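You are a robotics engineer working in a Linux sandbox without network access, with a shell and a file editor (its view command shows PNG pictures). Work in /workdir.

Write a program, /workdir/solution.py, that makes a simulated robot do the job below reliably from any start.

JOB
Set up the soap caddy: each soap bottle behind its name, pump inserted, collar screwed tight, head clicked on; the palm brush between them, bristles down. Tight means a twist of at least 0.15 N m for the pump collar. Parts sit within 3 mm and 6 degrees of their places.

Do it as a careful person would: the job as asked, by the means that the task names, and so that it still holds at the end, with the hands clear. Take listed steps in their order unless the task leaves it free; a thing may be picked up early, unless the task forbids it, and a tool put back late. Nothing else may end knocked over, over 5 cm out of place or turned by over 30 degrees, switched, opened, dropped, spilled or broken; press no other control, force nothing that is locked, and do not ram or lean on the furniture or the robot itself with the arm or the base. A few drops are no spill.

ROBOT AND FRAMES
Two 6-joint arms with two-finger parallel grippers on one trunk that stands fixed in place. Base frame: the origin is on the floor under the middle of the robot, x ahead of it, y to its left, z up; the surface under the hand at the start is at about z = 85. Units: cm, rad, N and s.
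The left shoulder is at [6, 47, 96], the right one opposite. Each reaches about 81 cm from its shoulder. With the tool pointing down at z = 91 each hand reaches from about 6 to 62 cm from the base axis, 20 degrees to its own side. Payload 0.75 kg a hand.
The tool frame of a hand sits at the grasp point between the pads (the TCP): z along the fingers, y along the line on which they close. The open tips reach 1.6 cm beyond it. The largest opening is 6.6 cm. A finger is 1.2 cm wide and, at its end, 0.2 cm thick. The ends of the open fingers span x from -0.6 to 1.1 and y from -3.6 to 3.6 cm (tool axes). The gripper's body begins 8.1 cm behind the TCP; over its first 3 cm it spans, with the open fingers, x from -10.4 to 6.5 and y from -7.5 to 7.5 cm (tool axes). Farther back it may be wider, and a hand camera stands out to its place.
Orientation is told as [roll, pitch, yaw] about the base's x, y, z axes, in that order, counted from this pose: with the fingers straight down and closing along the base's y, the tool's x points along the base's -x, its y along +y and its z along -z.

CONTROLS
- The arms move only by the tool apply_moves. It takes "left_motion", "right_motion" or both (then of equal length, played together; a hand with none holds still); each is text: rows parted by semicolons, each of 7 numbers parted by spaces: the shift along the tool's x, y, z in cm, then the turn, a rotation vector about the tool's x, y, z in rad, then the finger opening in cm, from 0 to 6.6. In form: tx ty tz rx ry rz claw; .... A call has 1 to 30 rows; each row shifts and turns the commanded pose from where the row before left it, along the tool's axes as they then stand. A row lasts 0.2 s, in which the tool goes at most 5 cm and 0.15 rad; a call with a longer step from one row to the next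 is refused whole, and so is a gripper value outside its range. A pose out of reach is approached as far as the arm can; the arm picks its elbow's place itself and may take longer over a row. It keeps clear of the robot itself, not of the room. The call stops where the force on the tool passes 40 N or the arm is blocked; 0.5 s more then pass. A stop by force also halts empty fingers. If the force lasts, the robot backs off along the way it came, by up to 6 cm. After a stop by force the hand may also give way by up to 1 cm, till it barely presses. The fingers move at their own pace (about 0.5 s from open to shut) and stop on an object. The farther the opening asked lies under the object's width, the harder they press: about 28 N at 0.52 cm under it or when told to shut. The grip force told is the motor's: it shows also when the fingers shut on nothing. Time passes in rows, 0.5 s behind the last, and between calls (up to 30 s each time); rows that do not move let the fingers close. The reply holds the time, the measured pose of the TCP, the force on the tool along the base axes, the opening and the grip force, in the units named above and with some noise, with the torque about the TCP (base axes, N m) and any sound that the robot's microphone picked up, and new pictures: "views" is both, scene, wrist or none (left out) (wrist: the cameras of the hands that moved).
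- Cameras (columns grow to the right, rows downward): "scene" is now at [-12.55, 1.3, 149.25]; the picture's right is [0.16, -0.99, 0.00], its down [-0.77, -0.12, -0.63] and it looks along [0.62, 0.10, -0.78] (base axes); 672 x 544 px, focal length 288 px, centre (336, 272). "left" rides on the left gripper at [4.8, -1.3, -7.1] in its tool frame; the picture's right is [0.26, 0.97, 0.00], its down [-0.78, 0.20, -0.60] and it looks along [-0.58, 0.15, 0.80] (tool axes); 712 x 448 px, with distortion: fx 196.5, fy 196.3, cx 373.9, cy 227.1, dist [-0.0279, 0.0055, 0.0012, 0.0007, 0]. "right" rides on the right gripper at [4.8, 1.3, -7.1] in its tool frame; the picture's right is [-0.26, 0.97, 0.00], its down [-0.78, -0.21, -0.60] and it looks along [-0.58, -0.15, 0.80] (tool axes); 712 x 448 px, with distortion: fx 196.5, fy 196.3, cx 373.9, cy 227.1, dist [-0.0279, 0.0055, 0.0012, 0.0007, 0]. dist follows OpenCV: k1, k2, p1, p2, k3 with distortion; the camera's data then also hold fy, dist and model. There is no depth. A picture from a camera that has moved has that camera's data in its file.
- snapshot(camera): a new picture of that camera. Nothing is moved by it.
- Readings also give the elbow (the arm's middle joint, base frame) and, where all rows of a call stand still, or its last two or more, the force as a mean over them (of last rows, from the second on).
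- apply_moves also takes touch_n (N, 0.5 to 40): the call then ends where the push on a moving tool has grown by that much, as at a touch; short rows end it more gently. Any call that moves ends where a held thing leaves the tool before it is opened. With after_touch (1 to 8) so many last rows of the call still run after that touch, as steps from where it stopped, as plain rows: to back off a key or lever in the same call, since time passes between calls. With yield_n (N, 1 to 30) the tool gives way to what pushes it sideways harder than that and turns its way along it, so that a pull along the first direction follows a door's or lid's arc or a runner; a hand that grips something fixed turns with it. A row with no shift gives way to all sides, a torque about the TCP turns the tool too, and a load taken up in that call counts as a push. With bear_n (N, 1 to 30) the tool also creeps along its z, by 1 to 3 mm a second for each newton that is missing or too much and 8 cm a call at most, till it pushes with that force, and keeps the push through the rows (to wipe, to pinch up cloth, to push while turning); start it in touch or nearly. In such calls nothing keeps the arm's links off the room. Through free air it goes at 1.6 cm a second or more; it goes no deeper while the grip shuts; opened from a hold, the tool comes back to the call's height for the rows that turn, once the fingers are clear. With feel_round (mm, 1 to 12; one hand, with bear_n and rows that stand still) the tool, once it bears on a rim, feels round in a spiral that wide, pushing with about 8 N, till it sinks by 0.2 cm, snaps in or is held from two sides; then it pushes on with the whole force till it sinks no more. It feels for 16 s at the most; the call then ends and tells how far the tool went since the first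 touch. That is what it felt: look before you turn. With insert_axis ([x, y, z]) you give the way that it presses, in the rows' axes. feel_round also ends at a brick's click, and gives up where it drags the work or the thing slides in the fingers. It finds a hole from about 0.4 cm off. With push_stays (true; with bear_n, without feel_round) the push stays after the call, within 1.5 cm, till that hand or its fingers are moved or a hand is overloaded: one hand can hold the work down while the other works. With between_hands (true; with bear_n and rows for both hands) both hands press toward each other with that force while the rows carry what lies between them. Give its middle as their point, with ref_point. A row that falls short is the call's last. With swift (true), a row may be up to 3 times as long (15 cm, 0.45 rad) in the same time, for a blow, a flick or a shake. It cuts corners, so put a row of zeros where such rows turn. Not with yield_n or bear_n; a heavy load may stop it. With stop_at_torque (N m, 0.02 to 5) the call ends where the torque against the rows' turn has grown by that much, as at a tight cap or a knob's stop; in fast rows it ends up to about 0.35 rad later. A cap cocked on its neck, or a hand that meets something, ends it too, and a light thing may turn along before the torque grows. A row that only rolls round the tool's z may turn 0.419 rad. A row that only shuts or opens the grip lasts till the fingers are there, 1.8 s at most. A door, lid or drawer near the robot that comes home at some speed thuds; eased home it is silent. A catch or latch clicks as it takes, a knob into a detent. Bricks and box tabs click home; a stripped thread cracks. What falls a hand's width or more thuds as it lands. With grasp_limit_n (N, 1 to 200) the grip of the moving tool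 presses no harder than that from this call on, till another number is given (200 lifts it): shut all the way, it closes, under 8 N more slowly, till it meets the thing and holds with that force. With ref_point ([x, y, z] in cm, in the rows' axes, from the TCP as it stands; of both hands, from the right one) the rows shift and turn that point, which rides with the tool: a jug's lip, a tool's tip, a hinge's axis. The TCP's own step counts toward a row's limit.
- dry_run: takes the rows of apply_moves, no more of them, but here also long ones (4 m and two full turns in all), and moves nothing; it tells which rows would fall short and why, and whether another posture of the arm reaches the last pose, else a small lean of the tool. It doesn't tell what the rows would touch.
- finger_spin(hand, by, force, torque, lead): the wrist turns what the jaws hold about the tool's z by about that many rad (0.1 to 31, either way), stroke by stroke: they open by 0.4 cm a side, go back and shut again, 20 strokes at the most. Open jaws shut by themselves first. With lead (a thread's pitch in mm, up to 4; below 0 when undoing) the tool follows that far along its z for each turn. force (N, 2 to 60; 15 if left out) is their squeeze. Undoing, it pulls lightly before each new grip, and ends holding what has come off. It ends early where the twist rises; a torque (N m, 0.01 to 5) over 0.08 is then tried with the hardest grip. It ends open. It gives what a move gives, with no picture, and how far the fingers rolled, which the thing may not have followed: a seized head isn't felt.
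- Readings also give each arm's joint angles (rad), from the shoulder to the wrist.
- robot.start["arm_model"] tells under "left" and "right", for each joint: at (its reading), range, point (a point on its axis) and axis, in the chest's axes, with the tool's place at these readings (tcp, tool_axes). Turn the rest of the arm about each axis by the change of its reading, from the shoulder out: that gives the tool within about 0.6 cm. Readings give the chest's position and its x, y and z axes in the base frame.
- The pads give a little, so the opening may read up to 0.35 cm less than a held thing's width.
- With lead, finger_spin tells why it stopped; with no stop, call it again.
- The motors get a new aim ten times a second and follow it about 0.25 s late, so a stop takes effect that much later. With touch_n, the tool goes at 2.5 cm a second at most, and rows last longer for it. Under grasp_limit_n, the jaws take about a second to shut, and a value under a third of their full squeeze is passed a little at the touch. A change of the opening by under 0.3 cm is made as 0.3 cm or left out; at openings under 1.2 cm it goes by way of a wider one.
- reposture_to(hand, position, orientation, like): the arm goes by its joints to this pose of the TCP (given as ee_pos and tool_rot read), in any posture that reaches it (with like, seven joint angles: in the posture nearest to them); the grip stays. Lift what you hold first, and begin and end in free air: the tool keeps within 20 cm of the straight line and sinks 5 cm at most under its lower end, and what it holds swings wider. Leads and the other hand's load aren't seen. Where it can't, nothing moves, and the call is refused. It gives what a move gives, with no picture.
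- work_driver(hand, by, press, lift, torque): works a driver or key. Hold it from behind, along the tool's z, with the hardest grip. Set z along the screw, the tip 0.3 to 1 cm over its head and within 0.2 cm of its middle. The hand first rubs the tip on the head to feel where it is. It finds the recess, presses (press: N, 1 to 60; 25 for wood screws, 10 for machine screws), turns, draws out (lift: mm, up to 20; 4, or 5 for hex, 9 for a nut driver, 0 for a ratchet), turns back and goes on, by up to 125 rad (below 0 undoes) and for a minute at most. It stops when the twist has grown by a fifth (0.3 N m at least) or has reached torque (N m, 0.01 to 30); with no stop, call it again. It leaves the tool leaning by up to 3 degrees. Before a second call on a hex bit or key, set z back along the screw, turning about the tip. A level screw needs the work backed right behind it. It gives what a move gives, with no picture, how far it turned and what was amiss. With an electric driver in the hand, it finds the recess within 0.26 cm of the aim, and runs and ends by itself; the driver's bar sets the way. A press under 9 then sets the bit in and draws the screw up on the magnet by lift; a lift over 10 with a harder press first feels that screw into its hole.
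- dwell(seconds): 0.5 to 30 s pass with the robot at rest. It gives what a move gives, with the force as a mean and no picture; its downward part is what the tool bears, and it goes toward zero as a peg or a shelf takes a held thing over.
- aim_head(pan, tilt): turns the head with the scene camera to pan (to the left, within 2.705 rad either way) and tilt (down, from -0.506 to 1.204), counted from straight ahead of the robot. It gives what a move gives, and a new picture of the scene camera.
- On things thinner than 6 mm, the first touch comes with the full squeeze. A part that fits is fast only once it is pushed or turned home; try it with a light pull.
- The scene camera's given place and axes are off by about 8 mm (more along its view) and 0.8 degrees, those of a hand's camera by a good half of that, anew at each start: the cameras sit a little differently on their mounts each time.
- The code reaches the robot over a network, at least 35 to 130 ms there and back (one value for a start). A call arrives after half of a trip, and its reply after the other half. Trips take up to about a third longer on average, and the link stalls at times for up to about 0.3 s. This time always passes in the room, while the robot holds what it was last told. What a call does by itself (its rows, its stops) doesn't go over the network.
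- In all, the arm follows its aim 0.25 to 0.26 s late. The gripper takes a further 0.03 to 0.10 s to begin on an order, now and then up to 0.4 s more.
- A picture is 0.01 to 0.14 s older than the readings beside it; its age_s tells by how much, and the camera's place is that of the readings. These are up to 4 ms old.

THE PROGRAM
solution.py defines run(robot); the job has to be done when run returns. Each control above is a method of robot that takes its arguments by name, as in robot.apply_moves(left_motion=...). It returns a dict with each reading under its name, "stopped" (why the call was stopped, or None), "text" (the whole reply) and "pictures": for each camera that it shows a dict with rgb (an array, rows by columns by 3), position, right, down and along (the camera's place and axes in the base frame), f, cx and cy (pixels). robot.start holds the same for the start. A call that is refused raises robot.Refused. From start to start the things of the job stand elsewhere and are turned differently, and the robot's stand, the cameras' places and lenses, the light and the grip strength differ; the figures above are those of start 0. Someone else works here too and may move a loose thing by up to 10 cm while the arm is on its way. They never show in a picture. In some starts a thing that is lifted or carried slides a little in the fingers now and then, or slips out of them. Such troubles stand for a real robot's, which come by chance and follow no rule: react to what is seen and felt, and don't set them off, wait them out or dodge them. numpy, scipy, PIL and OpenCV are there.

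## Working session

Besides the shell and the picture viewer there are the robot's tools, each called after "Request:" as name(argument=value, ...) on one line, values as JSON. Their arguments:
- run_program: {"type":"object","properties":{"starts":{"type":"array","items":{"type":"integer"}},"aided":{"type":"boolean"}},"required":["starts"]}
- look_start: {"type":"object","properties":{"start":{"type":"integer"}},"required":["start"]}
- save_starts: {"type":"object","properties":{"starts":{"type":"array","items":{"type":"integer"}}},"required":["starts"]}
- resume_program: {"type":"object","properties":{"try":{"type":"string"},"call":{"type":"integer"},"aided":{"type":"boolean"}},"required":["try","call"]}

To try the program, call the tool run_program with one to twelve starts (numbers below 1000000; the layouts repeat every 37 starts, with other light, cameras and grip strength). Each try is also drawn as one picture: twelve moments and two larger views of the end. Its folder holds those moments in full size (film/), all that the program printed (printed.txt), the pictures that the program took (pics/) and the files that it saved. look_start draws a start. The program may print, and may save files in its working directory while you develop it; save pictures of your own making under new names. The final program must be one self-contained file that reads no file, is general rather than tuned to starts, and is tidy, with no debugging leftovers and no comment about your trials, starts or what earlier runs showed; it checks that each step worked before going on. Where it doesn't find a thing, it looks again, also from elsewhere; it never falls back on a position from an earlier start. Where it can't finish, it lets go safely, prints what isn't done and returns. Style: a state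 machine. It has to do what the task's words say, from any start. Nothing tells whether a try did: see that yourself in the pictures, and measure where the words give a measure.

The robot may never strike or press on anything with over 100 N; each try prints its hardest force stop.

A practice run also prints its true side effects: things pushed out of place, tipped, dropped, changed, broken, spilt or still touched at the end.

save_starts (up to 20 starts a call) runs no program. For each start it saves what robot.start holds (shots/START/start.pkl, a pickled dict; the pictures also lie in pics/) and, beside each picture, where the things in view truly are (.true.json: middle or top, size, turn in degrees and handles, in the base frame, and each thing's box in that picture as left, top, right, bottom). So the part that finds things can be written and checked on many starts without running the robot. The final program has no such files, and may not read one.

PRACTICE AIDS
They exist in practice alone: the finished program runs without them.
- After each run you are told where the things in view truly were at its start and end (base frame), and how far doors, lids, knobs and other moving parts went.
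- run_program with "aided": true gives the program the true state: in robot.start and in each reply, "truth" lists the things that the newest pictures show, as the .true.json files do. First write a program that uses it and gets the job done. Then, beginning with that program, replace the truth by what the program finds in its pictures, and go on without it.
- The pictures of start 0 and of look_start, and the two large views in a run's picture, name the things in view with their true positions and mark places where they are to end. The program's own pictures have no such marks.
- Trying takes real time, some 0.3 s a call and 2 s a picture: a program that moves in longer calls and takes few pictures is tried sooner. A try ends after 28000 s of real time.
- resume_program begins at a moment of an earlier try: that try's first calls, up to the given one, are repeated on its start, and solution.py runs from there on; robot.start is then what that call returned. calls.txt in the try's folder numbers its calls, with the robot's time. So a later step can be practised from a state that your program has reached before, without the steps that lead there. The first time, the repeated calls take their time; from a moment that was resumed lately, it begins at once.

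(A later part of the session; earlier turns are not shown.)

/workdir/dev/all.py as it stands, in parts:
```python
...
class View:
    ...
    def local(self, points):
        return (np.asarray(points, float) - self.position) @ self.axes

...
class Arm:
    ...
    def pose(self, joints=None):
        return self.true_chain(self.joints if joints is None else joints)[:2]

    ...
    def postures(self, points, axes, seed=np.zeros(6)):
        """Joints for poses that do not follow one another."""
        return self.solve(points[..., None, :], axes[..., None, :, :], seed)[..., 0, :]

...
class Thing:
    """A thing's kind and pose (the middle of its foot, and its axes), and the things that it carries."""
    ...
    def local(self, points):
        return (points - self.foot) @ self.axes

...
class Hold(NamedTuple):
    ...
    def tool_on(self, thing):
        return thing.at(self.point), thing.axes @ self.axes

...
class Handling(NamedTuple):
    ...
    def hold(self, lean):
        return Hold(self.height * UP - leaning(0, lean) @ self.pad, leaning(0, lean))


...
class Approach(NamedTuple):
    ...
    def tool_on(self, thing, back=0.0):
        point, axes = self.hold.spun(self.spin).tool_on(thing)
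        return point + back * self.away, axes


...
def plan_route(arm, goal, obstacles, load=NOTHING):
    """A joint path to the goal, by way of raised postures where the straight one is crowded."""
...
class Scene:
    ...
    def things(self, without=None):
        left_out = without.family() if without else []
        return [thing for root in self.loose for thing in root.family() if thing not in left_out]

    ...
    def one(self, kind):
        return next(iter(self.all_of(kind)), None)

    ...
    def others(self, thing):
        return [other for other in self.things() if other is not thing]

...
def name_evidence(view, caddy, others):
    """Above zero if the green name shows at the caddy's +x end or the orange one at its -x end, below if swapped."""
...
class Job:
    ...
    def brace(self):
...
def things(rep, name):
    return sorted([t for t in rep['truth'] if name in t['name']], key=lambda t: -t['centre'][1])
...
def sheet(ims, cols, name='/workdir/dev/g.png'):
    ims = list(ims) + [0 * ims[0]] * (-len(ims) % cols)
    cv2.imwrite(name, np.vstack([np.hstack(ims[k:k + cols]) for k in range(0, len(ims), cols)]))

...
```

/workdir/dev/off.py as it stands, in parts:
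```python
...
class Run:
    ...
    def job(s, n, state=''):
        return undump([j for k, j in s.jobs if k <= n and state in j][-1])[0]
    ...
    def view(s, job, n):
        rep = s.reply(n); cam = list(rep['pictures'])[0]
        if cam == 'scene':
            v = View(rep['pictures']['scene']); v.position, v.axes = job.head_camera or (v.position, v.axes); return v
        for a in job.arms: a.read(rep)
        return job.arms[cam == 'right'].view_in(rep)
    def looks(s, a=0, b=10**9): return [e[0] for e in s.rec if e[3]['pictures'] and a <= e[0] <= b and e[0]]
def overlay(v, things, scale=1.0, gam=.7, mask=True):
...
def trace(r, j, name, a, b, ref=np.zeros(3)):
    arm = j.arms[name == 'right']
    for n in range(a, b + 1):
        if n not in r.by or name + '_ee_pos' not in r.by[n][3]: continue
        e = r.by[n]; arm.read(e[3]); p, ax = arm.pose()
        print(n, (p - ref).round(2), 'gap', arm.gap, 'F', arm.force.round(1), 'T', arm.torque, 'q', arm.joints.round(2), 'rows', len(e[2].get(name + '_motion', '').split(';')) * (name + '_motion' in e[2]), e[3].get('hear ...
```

```bash
cd /workdir && cat dev/harness.py dev/devlib.py dev/off.py dev/build.sh dev/res.sh dev/u2.py dev/t22.py dev/lay.py dev/grid.py; ls runs runs/022_start2 | head -60
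```

```text
# ---- development harness
import io, os, traceback, zlib
class _P(pickle.Pickler):
    def persistent_id(s, o):
        if isinstance(o, Rec): return ('robot',)
        if isinstance(o, Shape): return ('shape', next(k for k, v in SHAPES.items() if v is o))
        if isinstance(o, type) and globals().get(o.__name__) is o and o.__module__ == View.__module__: return ('class', o.__name__)
class _U(pickle.Unpickler):
    def persistent_load(s, k):
        return s.robot if k[0] == 'robot' else SHAPES[k[1]] if k[0] == 'shape' else globals()[k[1]]
def _vget(s):
    d = {k: v for k, v in s.__dict__.items() if k not in ('colour', 'channels', 'rgb', 'free')}
    d['_png'] = cv2.imencode('.jpg', s.rgb, [1, 97])[1]; d['_free'] = cv2.imencode('.png', np.uint8(s.free))[1]; return d
def _vset(s, d):
    s.rgb = cv2.imdecode(d.pop('_png'), 1); s.free = np.float32(cv2.imdecode(d.pop('_free'), 0)); s.__dict__.update(d)
    s.colour = cv2.GaussianBlur(s.rgb.astype(np.float32), (0, 0), 0.7); s.channels = {}
View.__getstate__, View.__setstate__ = _vget, _vset
Arm.__getstate__ = lambda s: {k: v for k, v in s.__dict__.items() if k != 'reply'}
def dump(o, path):
    with open(path, 'wb') as f: _P(f).dump(o)
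def undump(path, robot=None):
    u = _U(open(path, 'rb')); u.robot = robot; return u.load()
def true_foot(t):
    k = KINDS[t['name']]; c = np.array(t['centre'], float)
    if k == 'head': a = np.radians(t['yaw'] - 90); c = c - 1.2 * np.array([np.cos(a), np.sin(a), 0])
    return np.r_[c[:2], t['foot_top_z'][0]]
def versus(rep, th):
    ts = [t for t in rep.get('truth') or [] if KINDS.get(t['name']) == th.kind]
    if not ts: return ''
    t = min(ts, key=lambda t: norm(true_foot(t) - th.foot)); e = np.r_[(th.middle() - true_foot(t))[:2], th.foot[2] - true_foot(t)[2]] * 10
    if norm(e) > 130: return f'{th.kind}:?'
    yaw = ''
    if th.kind in ('caddy', 'stand', 'head'):
        p = 360 if th.kind == 'head' else 180
        yaw = ' y%.0f' % ((np.degrees(np.arctan2(th.axes[1, 0], th.axes[0, 0])) - t['yaw'] + (90 if th.kind == 'head' else 0) + p / 2) % p - p / 2)
    return f"{th.kind}:{e[0]:.1f},{e[1]:.1f},{e[2]:.1f}{yaw}" + (f" t{t.get('tilt')}" if (t.get('tilt') or 0) > 1.5 else '')
def spy(owner, name, after):
    old = getattr(owner, name) if isinstance(owner, type) else owner[name]
    def new(*a, **k):
        r = old(*a, **k); after(r, *a, **k); return r
    setattr(owner, name, new) if isinstance(owner, type) else owner.__setitem__(name, new)
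R = None
def say(*a): log(f'  [{R.n if R else 0}]', *a)
def install(robot):
    global R
    R = robot
    spy(Scene, 'locate', lambda r, s, th, views: say('locate', r, len(views), *[versus(R.seen, t) for t in s.lineage(th)]))
    spy(Scene, 'refine', lambda r, s, th, v: say('refine', versus(R.seen, th)))
    spy(Scene, 'take_stock', lambda r, s, v: say('stock', *[versus(R.seen, t) for t in s.things()]))
    spy(Job, 'check_hold', lambda r, j, a, v: say('hold', a.gap, round(j.hold_share, 2), versus(R.seen, j.scene.held), 'tilt %.1f' % np.degrees(j.scene.held.tilt())))
    spy(Job, 'lower', lambda r, j, a, p, ax: say('lower', round(r, 2), 'xy', (a.pose()[0] - p)[:2], 'F', a.force))
    spy(Job, 'press', lambda r, j, a, p: say('press', r, 'F', a.force))
    spy(Arm, 'reposture', lambda r, a, q: say('reposture', a.name, q, a.joints - q, R.last['clock']))
    spy(Arm, 'follow', lambda r, a, path, rest=0, touching=False, push=0: push and say('follow', a.name, a.pose()[0].round(2), 'yaw %.0f' % np.degrees(np.arctan2(*a.pose()[1][1::-1, 1])), a.gap, 'F', a.force, 'T', a.torque, a.partner.torque, a.heard))
    spy(Job, 'inspect', lambda r, j, a, p: say('inspect', np.round(r, 2), versus(R.seen, p)))
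    spy(Arm, 'grip', lambda r, a, o: say('grip', a.name, o, a.gap))
    spy(Calibration, 'add', lambda r, c, v: say('cal', v.arm.name, len(c.matches), versus(R.seen, c.caddy)))
    spy(globals(), 'name_evidence', lambda r, *a: say('names', round(r, 3)))
    if VERBOSE: spy(globals(), 'fit', lambda r, th, views, *a, **k: say('   fit', round(r[0], 2), len(views), versus(R.seen, r[1])))
VERBOSE = True
def run(robot):
    robot = Rec(robot); install(robot)
    resume = open('/workdir/dev/resume.txt').read().split() if RESUMING else None
    if resume:
        job, first = undump(resume[0], robot); robot.n = int(os.path.basename(resume[0]).split('_')[1].split('.')[0])
        for a in job.arms: a.read(robot.start)
        first = State[resume[1] if len(resume) > 1 else first]
    else:
        job, first = Job(robot), None
    t0 = time.process_time()
    for st in State:
        name = st.name.lower()
        if hasattr(Job, name):
            def wrapped(self, old=getattr(Job, name), st=st):
                log(f'[{robot.n}] {st.name} {self.step or ""} t={robot.last.get("clock")} cpu={time.process_time() - t0:.0f}')
                if st.name not in ('PLAN',): dump((self, st.name), f'job_{robot.n}.{st.name}.pkl')
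                if STOP(self, st): return State.DONE
                try: return old(self)
                except (Setback, robot.Refused) as e:
                    log('  SETBACK', e, [f'{f.name}:{f.lineno}' for f in traceback.extract_tb(e.__traceback__)][1:]); raise
            setattr(Job, name, wrapped)
    try: job.run(first) if first else job.run()
    except Exception: log(traceback.format_exc()); print(traceback.format_exc()[-700:])
    log(f'end [{robot.n}] t={robot.last.get("clock")} cpu={time.process_time() - t0:.0f}')
RESUMING = False
STOP = lambda job, st: False


import pickle, time
np.set_printoptions(precision=3, suppress=True, linewidth=170)
def log(*a): print(*a, file=open('log.txt', 'a'))
class Rec:
    def __init__(s, robot):
        s._r = robot; s.start = robot.start; s.Refused = robot.Refused; s.n = 0; s.last = s.seen = robot.start; s.f = open('rec.pkl', 'wb'); s.dump('start', {}, robot.start)
    def dump(s, name, kw, rep):
        r = dict(rep); r['pictures'] = {c: {k: v for k, v in p.items() if k != 'rgb'} for c, p in (rep.get('pictures') or {}).items()}
        pickle.dump((s.n, name, kw, r), s.f); s.f.flush()
    def __getattr__(s, name):
        def call(**kw):
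            rep = getattr(s._r, name)(**kw); s.n += 1; s.dump(name, kw, rep); s.last = rep
            if rep.get('pictures'): s.seen = rep
            return rep
        return call
def things(rep, name):
    return sorted([t for t in rep['truth'] if name in t['name']], key=lambda t: -t['centre'][1])
def save_state(arms, extra=None, name='state.pkl'):
    pickle.dump(([{k: v for k, v in a.__dict__.items() if k not in ('robot', 'reply')} for a in arms], extra), open(name, 'wb'))
def load_state(robot, path):
    st, extra = pickle.load(open(path, 'rb')); arms = []
    for d in st:
        a = Arm.__new__(Arm); a.__dict__.update(d); a.robot = robot; arms.append(a)
        if robot: a.read(robot.start)
    return arms, extra
def load_rec(run):
    import glob, os
    out = []; f = open(run + '/rec.pkl', 'rb')
    try:
        while True: out.append(pickle.load(f))
    except EOFError: pass
    files = {c: sorted(glob.glob(f'{run}/pics/*_{c}.png'), key=lambda p: int(os.path.basename(p).split('_')[0])) for c in ('left', 'right', 'scene')}
    used = dict.fromkeys(files, 0)
    for n, name, kw, rep in out:
        for c, p in rep['pictures'].items():
            p['file'] = files[c][used[c]] if used[c] < len(files[c]) else None; used[c] += 1
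    return out
def rec_reply(entry):
    n, name, kw, rep = entry; rep = dict(rep)
    rep['pictures'] = {c: dict(p, rgb=cv2.imread(p['file'])[..., ::-1].copy()) for c, p in rep['pictures'].items()}
    return rep
def tr(t): return {k: v for k, v in t.items() if k not in ('box', 'name')}
def state(a, tag=''):
    p, ax = a.pose()
    log(f'[{a.robot.n}] {tag:10s}', a.name[0], p.round(2), 'gap', a.gap, 'gf', a.reply[a.name + '_finger_force'], 'F', a.force, 'T', a.reply[a.name + '_ft_torque'], (a.reply['stopped'] or '')[:70], a.reply.get('sound', '') or '')
def truth(robot, *names):
    rep = robot.snapshot(camera='scene')
    for n in names:
        for t in things(rep, n): log('   ', t['name'], t['centre'], 'yaw', t.get('yaw'), 'tilt', t.get('tilt'), t['foot_top_z'], {k: v for k, v in t.items() if k not in ('name', 'centre', 'yaw', 'tilt', 'foot_top_z', 'size', 'box')} or '')
    return rep
def hole(caddy, k): return np.r_[caddy[:2] + 7.5 * k * np.array([np.cos(caddy[2]), np.sin(caddy[2])]), 85.4]
def brief(robot, near, *names):
    rep = robot.snapshot(camera='scene'); out = ''
    for n in names:
        ts = things(rep, n)
        if not ts: out += f' | {n} unseen'; continue
        t = min(ts, key=lambda t: norm(np.array(t['centre'][:2]) - near[:2])); out += f" | {n} {t['centre']} y{t.get('yaw'):.0f} t{t.get('tilt')} {t['foot_top_z']}"
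    log('     ', out); return rep
KINDS = {'soap caddy': 'caddy', 'pump stand': 'stand', 'dish soap bottle': 'dish bottle', 'hand soap bottle': 'hand bottle', 'pump insert': 'insert', 'pump collar': 'collar', 'pump head': 'head', 'palm brush': 'brush'}
def true_things(ts):
    out = []
    for t in ts:
        if t['name'] in KINDS:
            k = KINDS[t['name']]; yaw = np.radians(t['yaw'] - (90 if k == 'head' else 0)); ax = about_z(yaw)
            out.append(Thing(k, np.r_[t['centre'][:2], t['foot_top_z'][0]] - (1.2 * ax[:, 0] if k == 'head' else 0), ax))
    return out
def closeup(v, thing, others=(), size=300, span=None, gam=.7, centre=None):
    """upright virtual view of a thing with its outline"""
    c = thing.on_axis(thing.shape.height / 2) if centre is None else centre; span = span or max(thing.shape.height / 2, thing.shape.radius) * 1.25
    z = unit(c - v.position); x = unit(cross(z, UP)); y = cross(z, x); U, V = np.meshgrid(np.linspace(-span, span, size), np.linspace(-span, span, size))
    px = v.project(c + U[..., None] * x + V[..., None] * y).astype(np.float32)
    im = (255 * (cv2.remap(v.rgb, px[..., 0], px[..., 1], cv2.INTER_CUBIC) / 255.) ** gam).astype(np.uint8)[..., ::-1].copy()
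    p = thing.outline(v, others)[0]; p = p[v.sees(p)]; d = p - v.position; d = d * (norm(c - v.position) / (d @ z))[:, None]
    for a, b in zip(d @ x, d @ y): cv2.circle(im, (int(((a + span) / 2 / span * (size - 1)) * 16), int(((b + span) / 2 / span * (size - 1)) * 16)), 12, (0, 0, 255), -1, cv2.LINE_AA, 4)
    return im
def sheet(ims, cols, name='/workdir/dev/g.png'):
    ims = list(ims) + [0 * ims[0]] * (-len(ims) % cols)
    cv2.imwrite(name, np.vstack([np.hstack(ims[k:k + cols]) for k in range(0, len(ims), cols)]))

class Still:
    def __init__(s, start): s.start = start
def old_arms(run='/workdir/runs/009_start1'):
    st, caddy = pickle.load(open(run + '/state.pkl', 'rb')); start = rec_reply(load_rec(run)[0]); arms = []
    for d in st:
        a = Arm(Still(start), d['name']); a.errors = d['errors']; a.given_mount = d['given_mount']; arms.append(a)
    return arms, caddy
import sys, glob; sys.path.insert(0, '/workdir/dev')
from all import *
import all as A
class Run:
    def __init__(s, name, start='*'):
        s.dir = glob.glob(f'/workdir/runs/{int(name):03d}_start{start}')[0]; s.rec = load_rec(s.dir); s.first = 0
        js = sorted(glob.glob(s.dir + '/job_*.pkl'), key=os.path.getmtime); s.jobs = [(int(os.path.basename(j)[4:].split('.')[0]), j) for j in js]
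        s.by = {e[0]: e for e in s.rec}
    def job(s, n, state=''):
        return undump([j for k, j in s.jobs if k <= n and state in j][-1])[0]
    def reply(s, n): return rec_reply(s.by[n])
    def view(s, job, n):
        rep = s.reply(n); cam = list(rep['pictures'])[0]
        if cam == 'scene':
            v = View(rep['pictures']['scene']); v.position, v.axes = job.head_camera or (v.position, v.axes); return v
        for a in job.arms: a.read(rep)
        return job.arms[cam == 'right'].view_in(rep)
    def looks(s, a=0, b=10**9): return [e[0] for e in s.rec if e[3]['pictures'] and a <= e[0] <= b and e[0]]
def overlay(v, things, scale=1.0, gam=.7, mask=True):
    im = (255 * (v.rgb / 255.) ** gam).astype(np.uint8)[..., ::-1].copy()
    if mask: im[v.free < .5] = im[v.free < .5] * .6 + [50, 0, 0]
    im = cv2.resize(im, None, fx=scale, fy=scale, interpolation=cv2.INTER_CUBIC if scale > 1 else cv2.INTER_AREA)
    for t in things:
        p = t.outline(v, [o for o in things if o is not t])[0]
        if not len(p): continue
        p = p[v.sees(p)] if len(p) else p
        if not len(p): continue
        for a, b in (v.project(p) + .5) * scale - .5: cv2.circle(im, (int(a * 16), int(b * 16)), 12, (0, 0, 255), -1, cv2.LINE_AA, 4)
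    return im
def trace(r, j, name, a, b, ref=np.zeros(3)):
    arm = j.arms[name == 'right']
    for n in range(a, b + 1):
        if n not in r.by or name + '_ee_pos' not in r.by[n][3]: continue
        e = r.by[n]; arm.read(e[3]); p, ax = arm.pose()
        print(n, (p - ref).round(2), 'gap', arm.gap, 'F', arm.force.round(1), 'T', arm.torque, 'q', arm.joints.round(2), 'rows', len(e[2].get(name + '_motion', '').split(';')) * (name + '_motion' in e[2]), e[3].get('heard', ''), list(e[3]['pictures']))
#!/bin/bash
# build.sh [python lines appended]   |  build.sh final
cd /workdir; cat src/*.py dev/devlib.py dev/harness.py > dev/all.py
if [ "$1" = final ]; then cat src/*.py > solution.py; else (cat dev/all.py; for a in "$@"; do echo "$a"; done) > solution.py; fi
python3 -m py_compile solution.py
#!/bin/bash
# res.sh run call STATE [python lines]
cd /workdir; d=$(ls -d runs/$1); f=$(ls $d/job_$2.$3.pkl) || exit 1; echo /workdir/$f > dev/resume.txt; shift 3
bash dev/build.sh "RESUMING = True" "$@"; echo $d
from off import *
r = Run(22, int(sys.argv[1])); j = r.job(int(sys.argv[2]), 'CALIB'); c = j.scene.one('caddy'); cal = Calibration(j.arms, c); ims=[]
spy(A.__dict__, 'lock_on_caddy', lambda s, v, c, sp: (print('  lock', round(s,2)), ims.append(overlay(v,[c],.6))))
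for n in r.looks(int(sys.argv[2])+1, int(sys.argv[3])):
    v = r.view(j, n); cal.add(v); print(n, len(cal.matches), round(cal.adjust(.66),2) if cal.matches else '', versus(r.reply(n), c), np.degrees(v.arm.errors[:6]).round(1), v.arm.errors[9:12])
sheet(ims, 4)
from all import *
from lay import layout
from multiprocessing import Pool
import sys
def world(k):
    W=true_things(layout(k)); ins=[t for t in W if t.kind=='insert']
    if not any(t.kind=='stand' for t in W):
        d=unit(ins[0].foot-ins[1].foot); W.append(Thing('stand',np.r_[(ins[0].foot+ins[1].foot)[:2]/2,85],about_z(np.arctan2(d[1],d[0]))))
    return W
def one(k):
    st=pickle.load(open(f'../shots/{k}/start.pkl','rb')); arms=[Arm(Still(st),n) for n in('left','right')]; arms[0].partner,arms[1].partner=arms[1],arms[0]
    for a in arms:
        p=np.array([32,42*a.side,116.]); a.joints=a.postures(p,leaning(a.heading_to(p),.3))
    W=world(k); cad=[t for t in W if t.kind=='caddy'][0]; loose=[t for t in W if t.kind not in('caddy','stand')]; out=f'{k:2d} '; t0=time.time()
    def tr(kind,foot):
        nonlocal out
        res=[]
        for p in [t for t in loose if t.kind==kind]:
            g=Thing(kind,foot); d=HANDLING[kind].depth+1.2
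            res.append((plan_transfer(arms,p,g,[t for t in W if t is not p],(9.7 if kind=='insert' else 3,d)),p))
        a,p=min(res,key=lambda r:r[0].cost); loose.remove(p); p.place(foot,about_z(np.random.default_rng(k).uniform(0,6.3)) if kind=='head' else np.eye(3))
        out+=f"{kind[0]}{a.arm.name[0].upper()}{np.arccos(-a.hold.axes[2,2]):.1f}/{a.cost:.0f} " if a.arm else f'{kind[0]}--XX-- '
        return p
    holes=sorted([('dish bottle',cad.at([-7.5,0,.8])),('hand bottle',cad.at([7.5,0,.8]))],key=lambda h:-h[1][1])
    for kind,h in holes:
        b=tr(kind,h); i=tr('insert',h+3.1*UP); c=tr('collar',h+10.5*UP); b.carries=[i]; i.carries=[c]
        tw=plan_twist(arms,b,c,W); out+=f"T{tw.turner.arm.name[0].upper()}{np.arccos(-tw.turner.hold.axes[2,2]):.1f}:{np.degrees(tw.turner.spin-tw.last_spin):.0f}/{tw.cost:.0f} | " if tw.brace else 'T--XX-- | '
    for kind,h in holes: tr('head',h+13.9*UP)
    tr('brush',cad.at([0,0,.8]))
    return out+'%.0fs'%(time.time()-t0)
if __name__=='__main__':
    print('\n'.join(Pool(2).map(one,[int(a) for a in sys.argv[1:]] or range(37))))
import json,glob,numpy as np
def layout(k):
    seen=[]
    for f in sorted(glob.glob(f'/workdir/shots/{k}/pics/*.true.json')):
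        for t in json.load(open(f))['things']:
            if not any(s['name']==t['name'] and np.allclose(s['centre'],t['centre'],atol=.3) for s in seen): seen.append(t)
    return seen
if __name__=='__main__':
    ext={}
    for k in range(37):
        T=layout(k); sb=[t for t in T if 'scrub' in t['name']]; out=f'{k} n={len(T)} '
        for t in T: ext.setdefault(t['name'],[]).append(t['centre'])
        if sb:
            s=sb[0]; c,a=np.array(s['centre'][:2]),np.radians(s['yaw']); R=np.array([[np.cos(a),-np.sin(a)],[np.sin(a),np.cos(a)]])
            ds=[(np.linalg.norm(np.maximum(np.abs((np.array(t['centre'][:2])-c)@R)-np.array(s['size'][:2])/2,0)),t['name']) for t in T if t is not s and 'cloth' not in t['name']]
            d=min(ds)
            if d[0]<9: print(out,s['centre'][:2],s['yaw'],'%.1f %s'%d)
        if k in (5,7,25): print(k,[(t['centre'],t['yaw']) for t in T if 'caddy' in t['name']])
    for n,v in ext.items(): print(n,len(v),np.min(v,0),np.max(v,0))
import sys,cv2,numpy as np,os
# grid.py out cols scale [crop=x0,y0,x1,y1] [rot] files...
out,cols,sc=sys.argv[1],int(sys.argv[2]),float(sys.argv[3]);fs=sys.argv[4:]
crop=None;rot=False;gam=1
while fs[0].startswith(('crop=','rot','gam=')):
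    if fs[0].startswith('crop='): crop=list(map(int,fs[0][5:].split(',')))
    elif fs[0].startswith('gam='): gam=float(fs[0][4:])
    else: rot=True
    fs=fs[1:]
ims=[]
for f in fs:
    im=cv2.imread(f)
    if crop: im=im[crop[1]:crop[3],crop[0]:crop[2]]
    if rot and 'scene' not in f: im=im[::-1,::-1]
    if gam!=1: im=(255*(im/255.)**gam).astype(np.uint8)
    im=cv2.resize(im,None,fx=sc,fy=sc,interpolation=cv2.INTER_CUBIC if sc>1 else cv2.INTER_AREA)
    cv2.putText(im,os.path.basename(f)[:-4],(3,14),0,.5,(0,255,255),1)
    ims.append(im)
H=max(i.shape[0] for i in ims);W=max(i.shape[1] for i in ims)
G=np.zeros((H*((len(ims)+cols-1)//cols),W*cols,3),np.uint8)
for k,i in enumerate(ims): G[k//cols*H:k//cols*H+i.shape[0],k%cols*W:k%cols*W+i.shape[1]]=i
cv2.imwrite(out,G)
runs:
002_start1
004_start1
005_start1
005_start11
006_start1
007_start1
008_start1
008_start11
009_start1
009_start11
010_start1
011_start1
012_start1
013_start1
014_start1
015_start1
016_start1
017_start1
018_start1
019_start1
020_start1
021_start1
022_start0
022_start12
022_start2
022_start3
022_start5
022_start6
023_start1

runs/022_start2:
calls.txt
film
film.png
job_0.FIND_CADDY.pkl
job_112.LET_GO.pkl
job_117.SURVEY.pkl
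job_119.CHOOSE.pkl
job_119.PICK.pkl
job_130.CARRY.pkl
job_134.SEAT.pkl
job_145.LET_GO.pkl
job_150.SURVEY.pkl
job_152.BRACE.pkl
job_152.CHOOSE.pkl
job_161.SCREW.pkl
job_248.SURVEY.pkl
job_252.CHOOSE.pkl
job_252.PICK.pkl
job_263.CARRY.pkl
job_265.SEAT.pkl
job_275.LET_GO.pkl
job_280.SURVEY.pkl
job_282.CHOOSE.pkl
job_282.PICK.pkl
job_293.CARRY.pkl
job_295.SEAT.pkl
job_3.CALIBRATE.pkl
job_314.LET_GO.pkl
```

```bash
cd /workdir && grep -v "   fit" runs/022_start2/log.txt | tail -40; cat runs/022_start2/printed.txt | tail
```

```text
[319] SURVEY seat the insert of the hand bottle t=550.5 cpu=23
  [321] stock caddy:4.0,-2.7,-0.6 y-0 dish bottle:4.8,-3.1,0.4 insert:2.0,-3.7,-0.7 collar:2.9,-3.7,-0.7 hand bottle:4.2,-2.3,-0.5 insert:3.2,-3.3,-0.5 stand:3.6,-2.3,2.0 y0 brush:7.0,-1.0,0.0 collar:6.0,-4.0,0.0 head:4.3,0.5,0.0 y8 head:5.2,-0.0,0.0 y6
[321] CHOOSE seat the insert of the hand bottle t=None cpu=24
[321] PLAN seat the collar of the hand bottle t=None cpu=24
[321] PICK seat the collar of the hand bottle t=None cpu=24
  [323] locate True 1 collar:0.3,-3.4,-0.2
  [325] locate True 2 collar:5.3,-3.0,-1.7
  [328] locate True 3 collar:5.4,-2.8,-1.6
  [330] grip right 0 3.29
[332] CARRY seat the collar of the hand bottle t=573.6 cpu=25
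  [334] hold 3.29 1.0 collar:3.0,-2.4,6.8 t17 tilt 16.8
  [334] locate True 1 caddy:4.2,-2.9,-0.6 y-0 hand bottle:5.0,-2.4,-0.5 insert:4.2,-2.4,-0.5
  [336] hold 3.29 1.0 collar:3.2,-1.9,-0.7 tilt 0.3
  [336] locate True 2 caddy:4.2,-2.9,-0.6 y-0 hand bottle:4.8,-2.6,0.1 insert:4.1,-2.5,-0.5
[336] SEAT seat the collar of the hand bottle t=581.0 cpu=25
  [338] hold 3.29 1.0 collar:3.0,-2.5,0.3 tilt 0.3
  [338] refine insert:3.9,-2.3,-0.5
  [349] lower 0.03 xy [0.159 0.13 ] F [-1.9 -2.3  8.8]
[349] LET_GO seat the collar of the hand bottle t=597.0 cpu=25
  [351] grip right 5.0 4.99
  [354] inspect [ 0.9  -0.02] collar:4.8,-1.3,-0.5
[354] SURVEY seat the collar of the hand bottle t=602.8 cpu=25
  [356] stock caddy:4.2,-2.9,-0.6 y-0 dish bottle:4.9,-4.3,0.4 insert:2.2,-4.0,-0.7 collar:3.1,-5.0,-0.7 hand bottle:4.8,-2.6,0.1 insert:4.9,-1.3,-0.5 collar:4.8,-1.3,-0.5 stand:3.6,-2.3,2.0 y0 brush:7.0,-1.0,0.0 head:4.3,0.5,0.0 y8 head:5.2,-0.0,0.0 y6
[356] CHOOSE seat the collar of the hand bottle t=None cpu=26
[356] BRACE tighten the collar of the hand bottle t=None cpu=26
  SETBACK stopped in row 28 (left hand): the force on the tool passed its limit at 41 N (the readings are from after the stop); the commanded pose is now the measured one ['brace:1747', 'go:1375', 'travel:385', 'new:1970', 'follow:370', 'send:337', 'call:316', 'note:312']
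[357] RECOVER tighten the collar of the hand bottle t=614.2 cpu=27
[357] SURVEY tighten the collar of the hand bottle t=614.2 cpu=27
  [359] stock caddy:4.2,-2.9,-0.6 y-0 dish bottle:4.9,-4.3,0.4 insert:3.2,-4.0,-0.7 collar:3.1,-5.0,-0.7 hand bottle:4.8,-2.6,0.1 insert:4.9,-1.3,-0.5 collar:4.8,-1.3,-0.5 stand:3.6,-2.3,2.0 y0 brush:7.0,-1.0,0.0 head:4.3,0.5,0.0 y8 head:5.2,-0.0,0.0 y6
[359] CHOOSE tighten the collar of the hand bottle t=None cpu=27
[359] BRACE tighten the collar of the hand bottle t=None cpu=28
  SETBACK stopped in row 28 (left hand): the force on the tool passed its limit at 42 N (the readings are from after the stop); the commanded pose is now the measured one ['brace:1747', 'go:1375', 'travel:385', 'new:1970', 'follow:370', 'send:337', 'call:316', 'note:312']
[360] RECOVER tighten the collar of the hand bottle t=628.4 cpu=28
[360] SURVEY tighten the collar of the hand bottle t=628.4 cpu=28
  [362] stock caddy:4.2,-2.9,-0.6 y-0 dish bottle:4.9,-4.3,0.4 insert:3.2,-4.0,-0.7 collar:3.1,-5.0,-0.7 hand bottle:4.8,-2.6,0.1 insert:4.9,-1.3,-0.5 collar:4.8,-1.3,-0.5 stand:3.6,-2.3,2.0 y0 brush:7.0,-1.0,0.0 head:4.3,0.5,0.0 y8 head:5.2,-0.0,0.0 y6
[362] CHOOSE tighten the collar of the hand bottle t=None cpu=29
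[362] BRACE tighten the collar of the hand bottle t=None cpu=29
  SETBACK stopped in row 28 (left hand): the force on the tool passed its limit at 42 N (the readings are from after the stop); the commanded pose is now the measured one ['brace:1747', 'go:1375', 'travel:385', 'new:1970', 'follow:370', 'send:337', 'call:316', 'note:312']
[363] RECOVER tighten the collar of the hand bottle t=642.4 cpu=30
end [363] t=642.4 cpu=30
Setback in BRACE: stopped in row 28 (left hand): the force on the tool passed its limit at 41 N (the readings are from after the stop); the commanded pose is now the measured one
Setback in BRACE: stopped in row 28 (left hand): the force on the tool passed its limit at 42 N (the readings are from after the stop); the commanded pose is now the measured one
Setback in BRACE: stopped in row 28 (left hand): the force on the tool passed its limit at 42 N (the readings are from after the stop); the commanded pose is now the measured one
```

View /workdir/runs/022_start2/film.png

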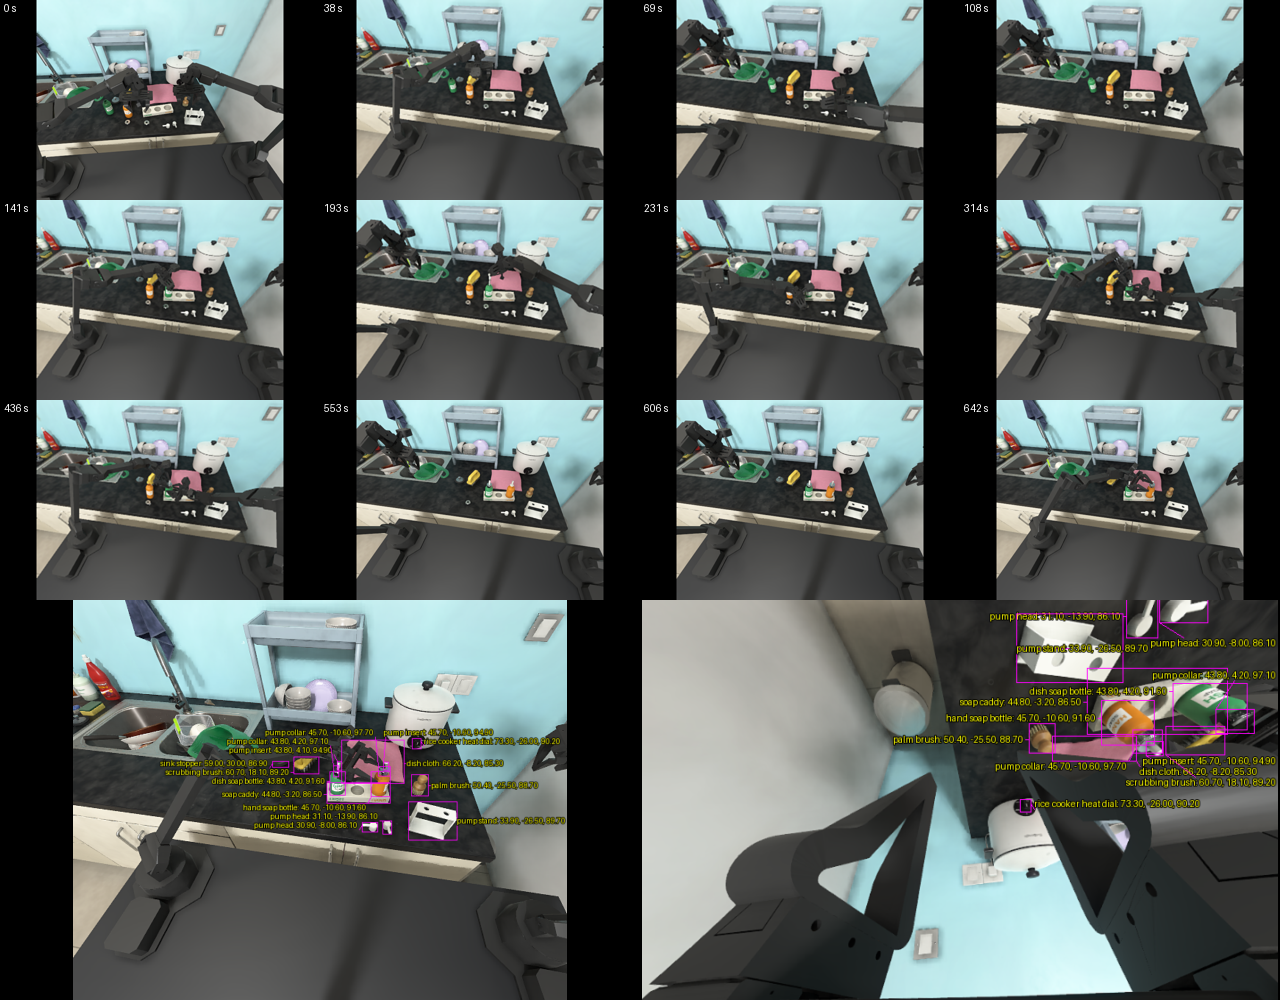

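```bash
cd /workdir/dev && bash build.sh && cat > u7.py <<'E'
from off import *
r = Run(22, 2); j = r.job(356, 'BRACE')
print(j.twist.cost, j.twist.brace.cost, j.twist.brace.arm.name, np.degrees(j.twist.brace.spin), np.arccos(-j.twist.brace.hold.axes[2,2]))
trace(r, j, 'left', 355, 363)
print(r.by[357][3]['text'])
j = r.job(356, 'BRACE'); arm=j.twist.brace.arm; b=j.scene.one('hand bottle')
goal=arm.postures(*j.twist.brace.tool_on(Thing(b.kind,b.foot),7.0)); path=plan_route(arm,goal,j.scene.things())
for q in path: print(q.round(2), arm.pose(q)[0].round(1))
E
python3 u7.py
```

```text
6.092518533877129 0.7280133828001264 left -111.21833458671601 1.4
355 [ 31.97  42.66 115.99] gap 6.6 F [ 0.4 -0.1 -0.5] T [-0.01  0.   -0.01] q [ 0.13 -0.49  1.73  0.04  1.58 -0.03] rows 0  []
357 [ 41.04  -7.81 100.9 ] gap 6.6 F [-0.3  0.9  2.5] T [ 0.39 -0.12 -0.03] q [ 0.72  0.84  1.03  1.56  1.2  -1.91] rows 28  []
358 [ 32.5   42.3  115.87] gap 6.6 F [2.  0.3 0.9] T [-0.04 -0.04  0.01] q [ 0.15 -0.46  1.71  0.02  1.59 -0.01] rows 27  []
360 [ 41.17  -7.81 100.97] gap 6.6 F [-0.8  0.   4.3] T [ 0.46 -0.13  0.  ] q [ 0.72  0.84  1.02  1.57  1.2  -1.91] rows 28  []
361 [ 32.63  42.29 116.24] gap 6.6 F [ 2.4 -0.8  1.1] T [-0.01 -0.05  0.  ] q [ 0.16 -0.46  1.7   0.02  1.6  -0.01] rows 27  []
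363 [ 41.18  -7.94 101.02] gap 6.6 F [-1.3  2.1  2.4] T [ 0.28 -0.1  -0.02] q [ 0.72  0.84  1.02  1.57  1.2  -1.91] rows 28  []
clock: 614.2
left_ee_pos: [40.44, -7.72, 100.69]
left_tool_rot: [0.529, -1.438, -2.464]
left_wrist_force: [-0.3, 0.9, 2.5]
left_ft_torque: [0.39, -0.12, -0.03]
left_finger_gap: 6.6
left_finger_force: 0.1
left_joint angles: [0.717, 0.838, 0.0, 1.026, 1.56, 1.196, -1.909]
left_elbow: [25.8, 29.71, 111.7]
right_ee_pos: [32.51, -41.89, 116.04]
right_tool_rot: [0.028, -0.332, 0.169]
right_wrist_force: [-0.3, 0.2, -0.7]
right_ft_torque: [0.01, 0.02, 0.02]
right_finger_gap: 4.99
right_finger_force: 0.1
right_joint angles: [0.171, -0.461, 0.0, 1.714, 0.026, 1.559, 0.0]
right_elbow: [-1.9, -48.38, 125.49]
left joints allow a turn about the tool's z of: [1.047, -4.887]
chest position: [-0.01, 0.01, 95.99]
chest axes: [[1.0, 0.0, 0.0], [0.0, 1.0, 0.0], [0.0, 0.0, 1.0]]
head pan, tilt: [0.152, 0.855]
stops so far: 1, the hardest at 41 N
stopped in row 28 (left hand): the force on the tool passed its limit at 41 N (the readings are from after the stop); the commanded pose is now the measured one
[ 0.15 -0.44  1.69  0.1   1.56 -0.09] [ 33.3  40.6 116.1]
[ 0.18 -0.39  1.66  0.16  1.55 -0.16] [ 34.6  38.5 116.2]
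[ 0.2  -0.33  1.62  0.22  1.53 -0.22] [ 35.8  36.3 116.2]
[ 0.23 -0.28  1.58  0.28  1.52 -0.28] [ 36.9  34.1 116.3]
[ 0.26 -0.23  1.54  0.33  1.5  -0.35] [ 37.9  31.8 116.3]
[ 0.28 -0.17  1.5   0.39  1.49 -0.41] [ 38.7  29.5 116.3]
[ 0.31 -0.12  1.47  0.45  1.47 -0.48] [ 39.5  27.2 116.3]
[ 0.33 -0.07  1.43  0.51  1.46 -0.54] [ 40.2  24.9 116.2]
[ 0.36 -0.02  1.39  0.57  1.44 -0.61] [ 40.8  22.6 116.1]
[ 0.38  0.04  1.35  0.63  1.43 -0.67] [ 41.3  20.2 116. ]
[ 0.41  0.09  1.32  0.68  1.41 -0.74] [ 41.7  17.9 115.8]
[ 0.44  0.14  1.28  0.74  1.39 -0.8 ] [ 42.   15.6 115.7]
[ 0.46  0.2   1.24  0.8   1.38 -0.87] [ 42.3  13.3 115.4]
[ 0.49  0.25  1.2   0.86  1.36 -0.93] [ 42.4  11.  115.2]
[ 0.51  0.3   1.16  0.92  1.35 -1.  ] [ 42.5   8.8 114.9]
[ 0.54  0.36  1.13  0.98  1.33 -1.06] [ 42.5   6.6 114.5]
[ 0.56  0.41  1.09  1.03  1.32 -1.13] [ 42.4   4.5 114.1]
[ 0.59  0.46  1.05  1.09  1.3  -1.19] [ 42.2   2.4 113.7]
[ 0.62  0.51  1.01  1.15  1.29 -1.26] [ 41.9   0.3 113.2]
[ 0.64  0.57  0.97  1.21  1.27 -1.32] [ 41.6  -1.6 112.7]
[ 0.67  0.62  0.94  1.27  1.26 -1.39] [ 41.2  -3.6 112.1]
[ 0.69  0.67  0.9   1.33  1.24 -1.45] [ 40.8  -5.4 111.4]
[ 0.72  0.73  0.86  1.39  1.23 -1.51] [ 40.3  -7.2 110.7]
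[ 0.72  0.76  0.91  1.42  1.22 -1.6 ] [ 40.5  -7.5 107.5]
[ 0.72  0.79  0.96  1.45  1.21 -1.69] [ 40.7  -7.6 104.3]
[ 0.72  0.82  1.01  1.48  1.2  -1.78] [ 40.7  -7.6 101.1]
[ 0.72  0.85  1.06  1.51  1.19 -1.86] [40.5 -7.5 97.9]
[ 0.72  0.89  1.11  1.54  1.18 -1.95] [40.3 -7.2 94.7]
```

```bash
cd /workdir && grep -v "   fit" runs/022_start6/log.txt | cut -c1-230 | grep -v "cal \|names" | tail -42; echo ======; grep -v "   fit" runs/022_start0/log.txt | cut -c1-200 | grep -v "cal \|names" | tail -12
```

```text
  [141] grip left 6.6 6.59
  [144] inspect [0.72 0.16] dish bottle:5.0,1.0,0.0
[144] SURVEY seat the collar of the dish bottle t=251.9 cpu=20
  [146] stock caddy:7.5,-0.7,-0.3 y-1  insert:6.7,-0.9,-0.3 hand bottle:3.0,-2.0,0.0 brush:12.0,-0.0,0.0 collar:7.5,-2.6,0.0 collar:8.2,-1.9,0.0 head:11.2,0.2,0.0 y1 head:9.1,2.8,0.0 y-4 dish bottle:5.0,1.0,0.0 insert:5.9,1.0,0.0
[146] CHOOSE seat the collar of the dish bottle t=None cpu=21
[146] PLAN seat the collar of the dish bottle t=None cpu=21
[146] PICK seat the collar of the dish bottle t=None cpu=22
  [148] locate True 1 collar:7.7,-0.5,0.8
  [150] locate True 2 collar:7.9,-0.4,0.7
  [153] locate True 3 collar:7.9,-0.4,0.7
  [155] grip left 0 3.3
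[157] CARRY seat the collar of the dish bottle t=274.5 cpu=22
  [159] hold 3.3 0.98 collar:6.3,-0.6,1.2 tilt 1.0
  [159] locate True 1 dish bottle:6.7,-3.6,0.4 insert:6.5,-1.1,0.4
  [161] hold 3.3 0.75 collar:6.1,-0.1,-0.8 tilt 7.9
  [161] locate True 2 dish bottle:6.2,-1.2,1.5 insert:6.4,-1.0,0.3
[161] SEAT seat the collar of the dish bottle t=284.4 cpu=22
  [163] hold 3.3 0.75 collar:5.4,-0.6,-0.3 tilt 7.7
  [163] refine insert:5.9,-0.8,0.3
  [172] lower 0.96 xy [ 0.059 -0.235] F [-1.  -0.3  4.7]
[172] LET_GO seat the collar of the dish bottle t=299.2 cpu=22
  [174] grip left 5.0 5.02
  [177] inspect [0.6  0.03] collar:3.9,1.2,0.3
[177] SURVEY seat the collar of the dish bottle t=305.1 cpu=23
  [179] stock caddy:7.5,-0.7,-0.3 y-1  insert:6.7,-0.9,-0.3 hand bottle:3.0,-2.0,0.0 brush:12.0,-0.0,0.0 collar:7.5,-2.6,0.0 head:11.2,0.2,0.0 y1 head:9.1,2.8,0.0 y-4 dish bottle:5.2,0.8,1.5 insert:3.9,0.2,0.3 collar:3.9,1.2,0.3
[179] CHOOSE seat the collar of the dish bottle t=None cpu=23
[179] BRACE tighten the collar of the dish bottle t=None cpu=23
  SETBACK the hands cannot both reach the bottle ['brace:1741']
[179] RECOVER tighten the collar of the dish bottle t=None cpu=23
[179] SURVEY tighten the collar of the dish bottle t=None cpu=23
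  [180] stock caddy:7.5,-0.7,-0.3 y-1  insert:6.7,-0.9,-0.3 hand bottle:3.0,-2.0,0.0 brush:12.0,-0.0,0.0 collar:7.5,-2.6,0.0 head:11.2,0.2,0.0 y1 head:9.1,2.8,0.0 y-4 dish bottle:5.2,0.8,1.5 insert:3.9,0.2,0.3 collar:3.9,1.2,0.3
[180] CHOOSE tighten the collar of the dish bottle t=None cpu=24
[180] BRACE tighten the collar of the dish bottle t=None cpu=24
  SETBACK the hands cannot both reach the bottle ['brace:1741']
[180] RECOVER tighten the collar of the dish bottle t=None cpu=24
[180] SURVEY tighten the collar of the dish bottle t=None cpu=24
  [181] stock caddy:7.5,-0.7,-0.3 y-1  insert:6.7,-0.9,-0.3 hand bottle:3.0,-2.0,0.0 brush:12.0,-0.0,0.0 collar:7.5,-2.6,0.0 head:11.2,0.2,0.0 y1 head:9.1,2.8,0.0 y-4 dish bottle:5.2,0.8,1.5 insert:3.9,0.2,0.3 collar:3.9,1.2,0.3
[181] CHOOSE tighten the collar of the dish bottle t=None cpu=24
[181] BRACE tighten the collar of the dish bottle t=None cpu=25
  SETBACK the hands cannot both reach the bottle ['brace:1741']
[181] RECOVER tighten the collar of the dish bottle t=None cpu=25
end [181] t=None cpu=25
======
[96] RECOVER seat the insert of the dish bottle t=198.5 cpu=21
[96] SURVEY seat the insert of the dish bottle t=198.5 cpu=21
  [98] stock caddy:-1.9,4.7,0.1 y0 dish bottle:-3.0,6.7,-0.3 stand:-2.0,6.1,0.1 y1 insert:-1.8,5.4,0.1 hand bottle:-2.0,7.0,0.0 brush:0.0,6.0,0.0 collar:-3.1,5.8,0.0 collar:-1.0,5.5,0.0 head:0.0,7.4,0
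[98] CARRY seat the insert of the dish bottle t=None cpu=21
  [100] hold 0.95 0.82 insert:-3.0,6.4,4.6 t19 tilt 19.0
  [100] locate True 1 caddy:-1.9,4.7,0.1 y0 dish bottle:-2.3,7.1,-0.5
  [102] hold 0.95 0.82 insert:-3.8,7.7,3.0 t18 tilt 17.2
  [102] locate True 2 caddy:-1.9,4.7,0.1 y0 dish bottle:-2.5,6.9,-0.9
[102] SEAT seat the insert of the dish bottle t=211.7 cpu=22
  SETBACK it found no way there; nothing moved ['seat:1695', 'go:1375', 'travel:384', 'new:1970', 'reposture:374', 'call:1854', 'call:67', '_answer:53']
[103] RECOVER seat the insert of the dish bottle t=213.9 cpu=22
end [103] t=213.9 cpu=22
```

```bash
cd /workdir && grep -v "   fit" runs/022_start5/log.txt | cut -c1-200 | grep -v "names 0.0$\|names -0.0$" | tail -60
```

```text
  [42] cal right 18 caddy:-6.3,4.8,0.0 y1
  [44] stock caddy:-6.3,4.8,0.0 y1 stand:-3.8,7.2,0.0 y0 insert:-3.8,7.2,0.0 insert:-3.8,7.2,0.0 dish bottle:-10.0,2.0,0.0 hand bottle:-13.0,3.0,0.0 brush:1.0,6.0,0.0 collar:-5.0,4.0,0.0 collar:-9.0,2
[44] READ_NAMES  t=None cpu=13
  [47] locate True 1 caddy:-6.1,5.3,0.0 y1
  [49] locate True 1 caddy:-6.2,5.2,-0.3 y1
  [52] locate True 1 caddy:-6.0,5.4,-0.2 y0
  SETBACK the names on the caddy cannot be read ['read_names:1498']
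[52] RECOVER  t=143.8 cpu=14
[52] FIND_CADDY  t=143.8 cpu=14
  [54] stock caddy:-18.6,6.4,0.0 y1 stand:-19.4,7.2,0.0 y0 insert:-19.4,7.2,0.0 insert:-19.4,7.2,0.0 dish bottle:-22.0,-2.0,0.0 hand bottle:-25.0,-1.0,0.0 brush:-11.0,6.0,0.0 collar:-21.0,4.0,0.0 coll
[54] CALIBRATE  t=149.6 cpu=19
  [56] cal left 1 caddy:-14.2,4.7,0.0 y1
  [58] cal left 2 caddy:-11.5,4.2,0.0 y1
  [60] cal left 3 caddy:-9.4,-1.8,0.0 y1
  [62] cal left 4 caddy:-8.3,2.0,0.0 y0
  [64] cal left 5 caddy:-8.5,2.4,0.0 y0
  [66] cal left 6 caddy:-8.7,2.4,0.0 y0
  [68] cal left 7 caddy:-9.0,2.5,0.0 y0
  [70] cal left 8 caddy:-8.8,2.5,0.0 y0
  [72] cal left 9 caddy:-8.7,2.3,0.0 y0
  [76] cal right 10 caddy:-9.9,3.1,0.0 y0
  [78] cal right 11 caddy:-11.2,3.2,0.0 y0
  [80] cal right 12 caddy:-7.2,5.7,0.0 y1
  [82] cal right 13 caddy:-6.3,6.1,0.0 y1
  [84] cal right 14 caddy:-6.6,5.2,0.0 y1
  [86] cal right 15 caddy:-6.6,5.2,0.0 y1
  [88] cal right 16 caddy:-6.2,5.1,0.0 y1
  [90] cal right 17 caddy:-6.3,5.3,0.0 y1
  [92] cal right 18 caddy:-6.6,5.0,0.0 y1
  [94] stock caddy:-6.6,5.0,0.0 y1 stand:-3.8,7.2,0.0 y0 insert:-3.8,7.2,0.0 insert:-3.8,7.2,0.0 dish bottle:-10.0,2.0,0.0 hand bottle:-13.0,3.0,0.0 brush:1.0,6.0,0.0 collar:-5.0,4.0,0.0 collar:-9.0,2
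[94] READ_NAMES  t=None cpu=26
  [97] locate True 1 caddy:-6.5,4.1,0.2 y1
  [99] locate True 1 caddy:-6.9,3.6,0.0 y1
  [102] locate True 1 caddy:-6.3,4.9,0.2 y0
  SETBACK the names on the caddy cannot be read ['read_names:1498']
[102] RECOVER  t=277.2 cpu=27
[102] FIND_CADDY  t=277.2 cpu=27
  [104] stock caddy:-18.6,6.4,0.0 y1 stand:-19.4,7.2,0.0 y0 insert:-19.4,7.2,0.0 insert:-19.4,7.2,0.0 dish bottle:-22.0,-2.0,0.0 hand bottle:-25.0,-1.0,0.0 brush:-11.0,6.0,0.0 collar:-21.0,4.0,0.0 col
[104] CALIBRATE  t=283.0 cpu=31
  [106] cal left 1 caddy:-15.4,14.2,0.0 y1
  [108] cal left 2 caddy:-14.7,0.4,0.0 y1
  [110] cal left 3 caddy:-8.9,0.0,0.0 y0
  [112] cal left 4 caddy:-9.8,2.4,0.0 y0
  [114] cal left 5 caddy:-8.8,3.0,0.0 y0
  [116] cal left 6 caddy:-9.1,3.2,0.0 y0
  [118] cal left 7 caddy:-9.2,3.0,0.0 y0
  [120] cal left 8 caddy:-9.2,2.9,0.0 y0
  [122] cal left 9 caddy:-9.2,3.0,0.0 y0
  [126] cal right 10 caddy:-20.3,-8.2,0.0 y-0
  [128] cal right 11 caddy:-13.5,-3.8,0.0 y-0
  [130] cal right 12 caddy:-8.1,-0.9,0.0 y1
  [132] cal right 13 caddy:-12.7,-2.0,0.0 y0
  [134] cal right 13 caddy:-12.7,-2.0,0.0 y0
  [136] cal right 13 caddy:-12.7,-2.0,0.0 y0
  [138] cal right 13 caddy:-12.7,-2.0,0.0 y0
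  [140] cal right 13 caddy:-12.7,-2.0,0.0 y0
  [142] cal right 13 caddy:-12.7,-2.0,0.0 y0
  SETBACK the views of the caddy do not agree ['calibrate:1474']
[143] RECOVER  t=377.4 cpu=34
end [143] t=377.4 cpu=34
```

```bash
cd /workdir/dev && cat > u8.py <<'E'
from off import *
r = Run(22, 5); j = r.job(44, 'READ'); c=j.scene.one('caddy'); ims=[]
for n in r.looks(45,52):
    v=r.view(j,n); ims.append(overlay(v,[],.9,mask=False)); print(n, v.arm.name, v.position, c.local(v.position), name_evidence(v,c,j.scene.others(c)))
v=r.view(j,44); ims.append(cv2.resize(overlay(v,[],2,mask=False)[300:700,300:940],ims[0].shape[1::-1]))
sheet(ims,2); print(c.foot, c.axes)
E
python3 u8.py
```

```text
47 left [ 67.269  20.876 105.345] [ 14.083 -15.43   20.345] 0.0
49 left [ 61.936   7.556 107.08 ] [  0.734 -10.167  22.08 ] 0.0
52 right [ 62.783  -8.556 107.247] [-15.373 -11.1    22.247] 0.0
[51.765  6.876 85.   ] [[ 0.005 -1.     0.   ]
 [ 1.     0.005  0.   ]
 [ 0.     0.     1.   ]]
```

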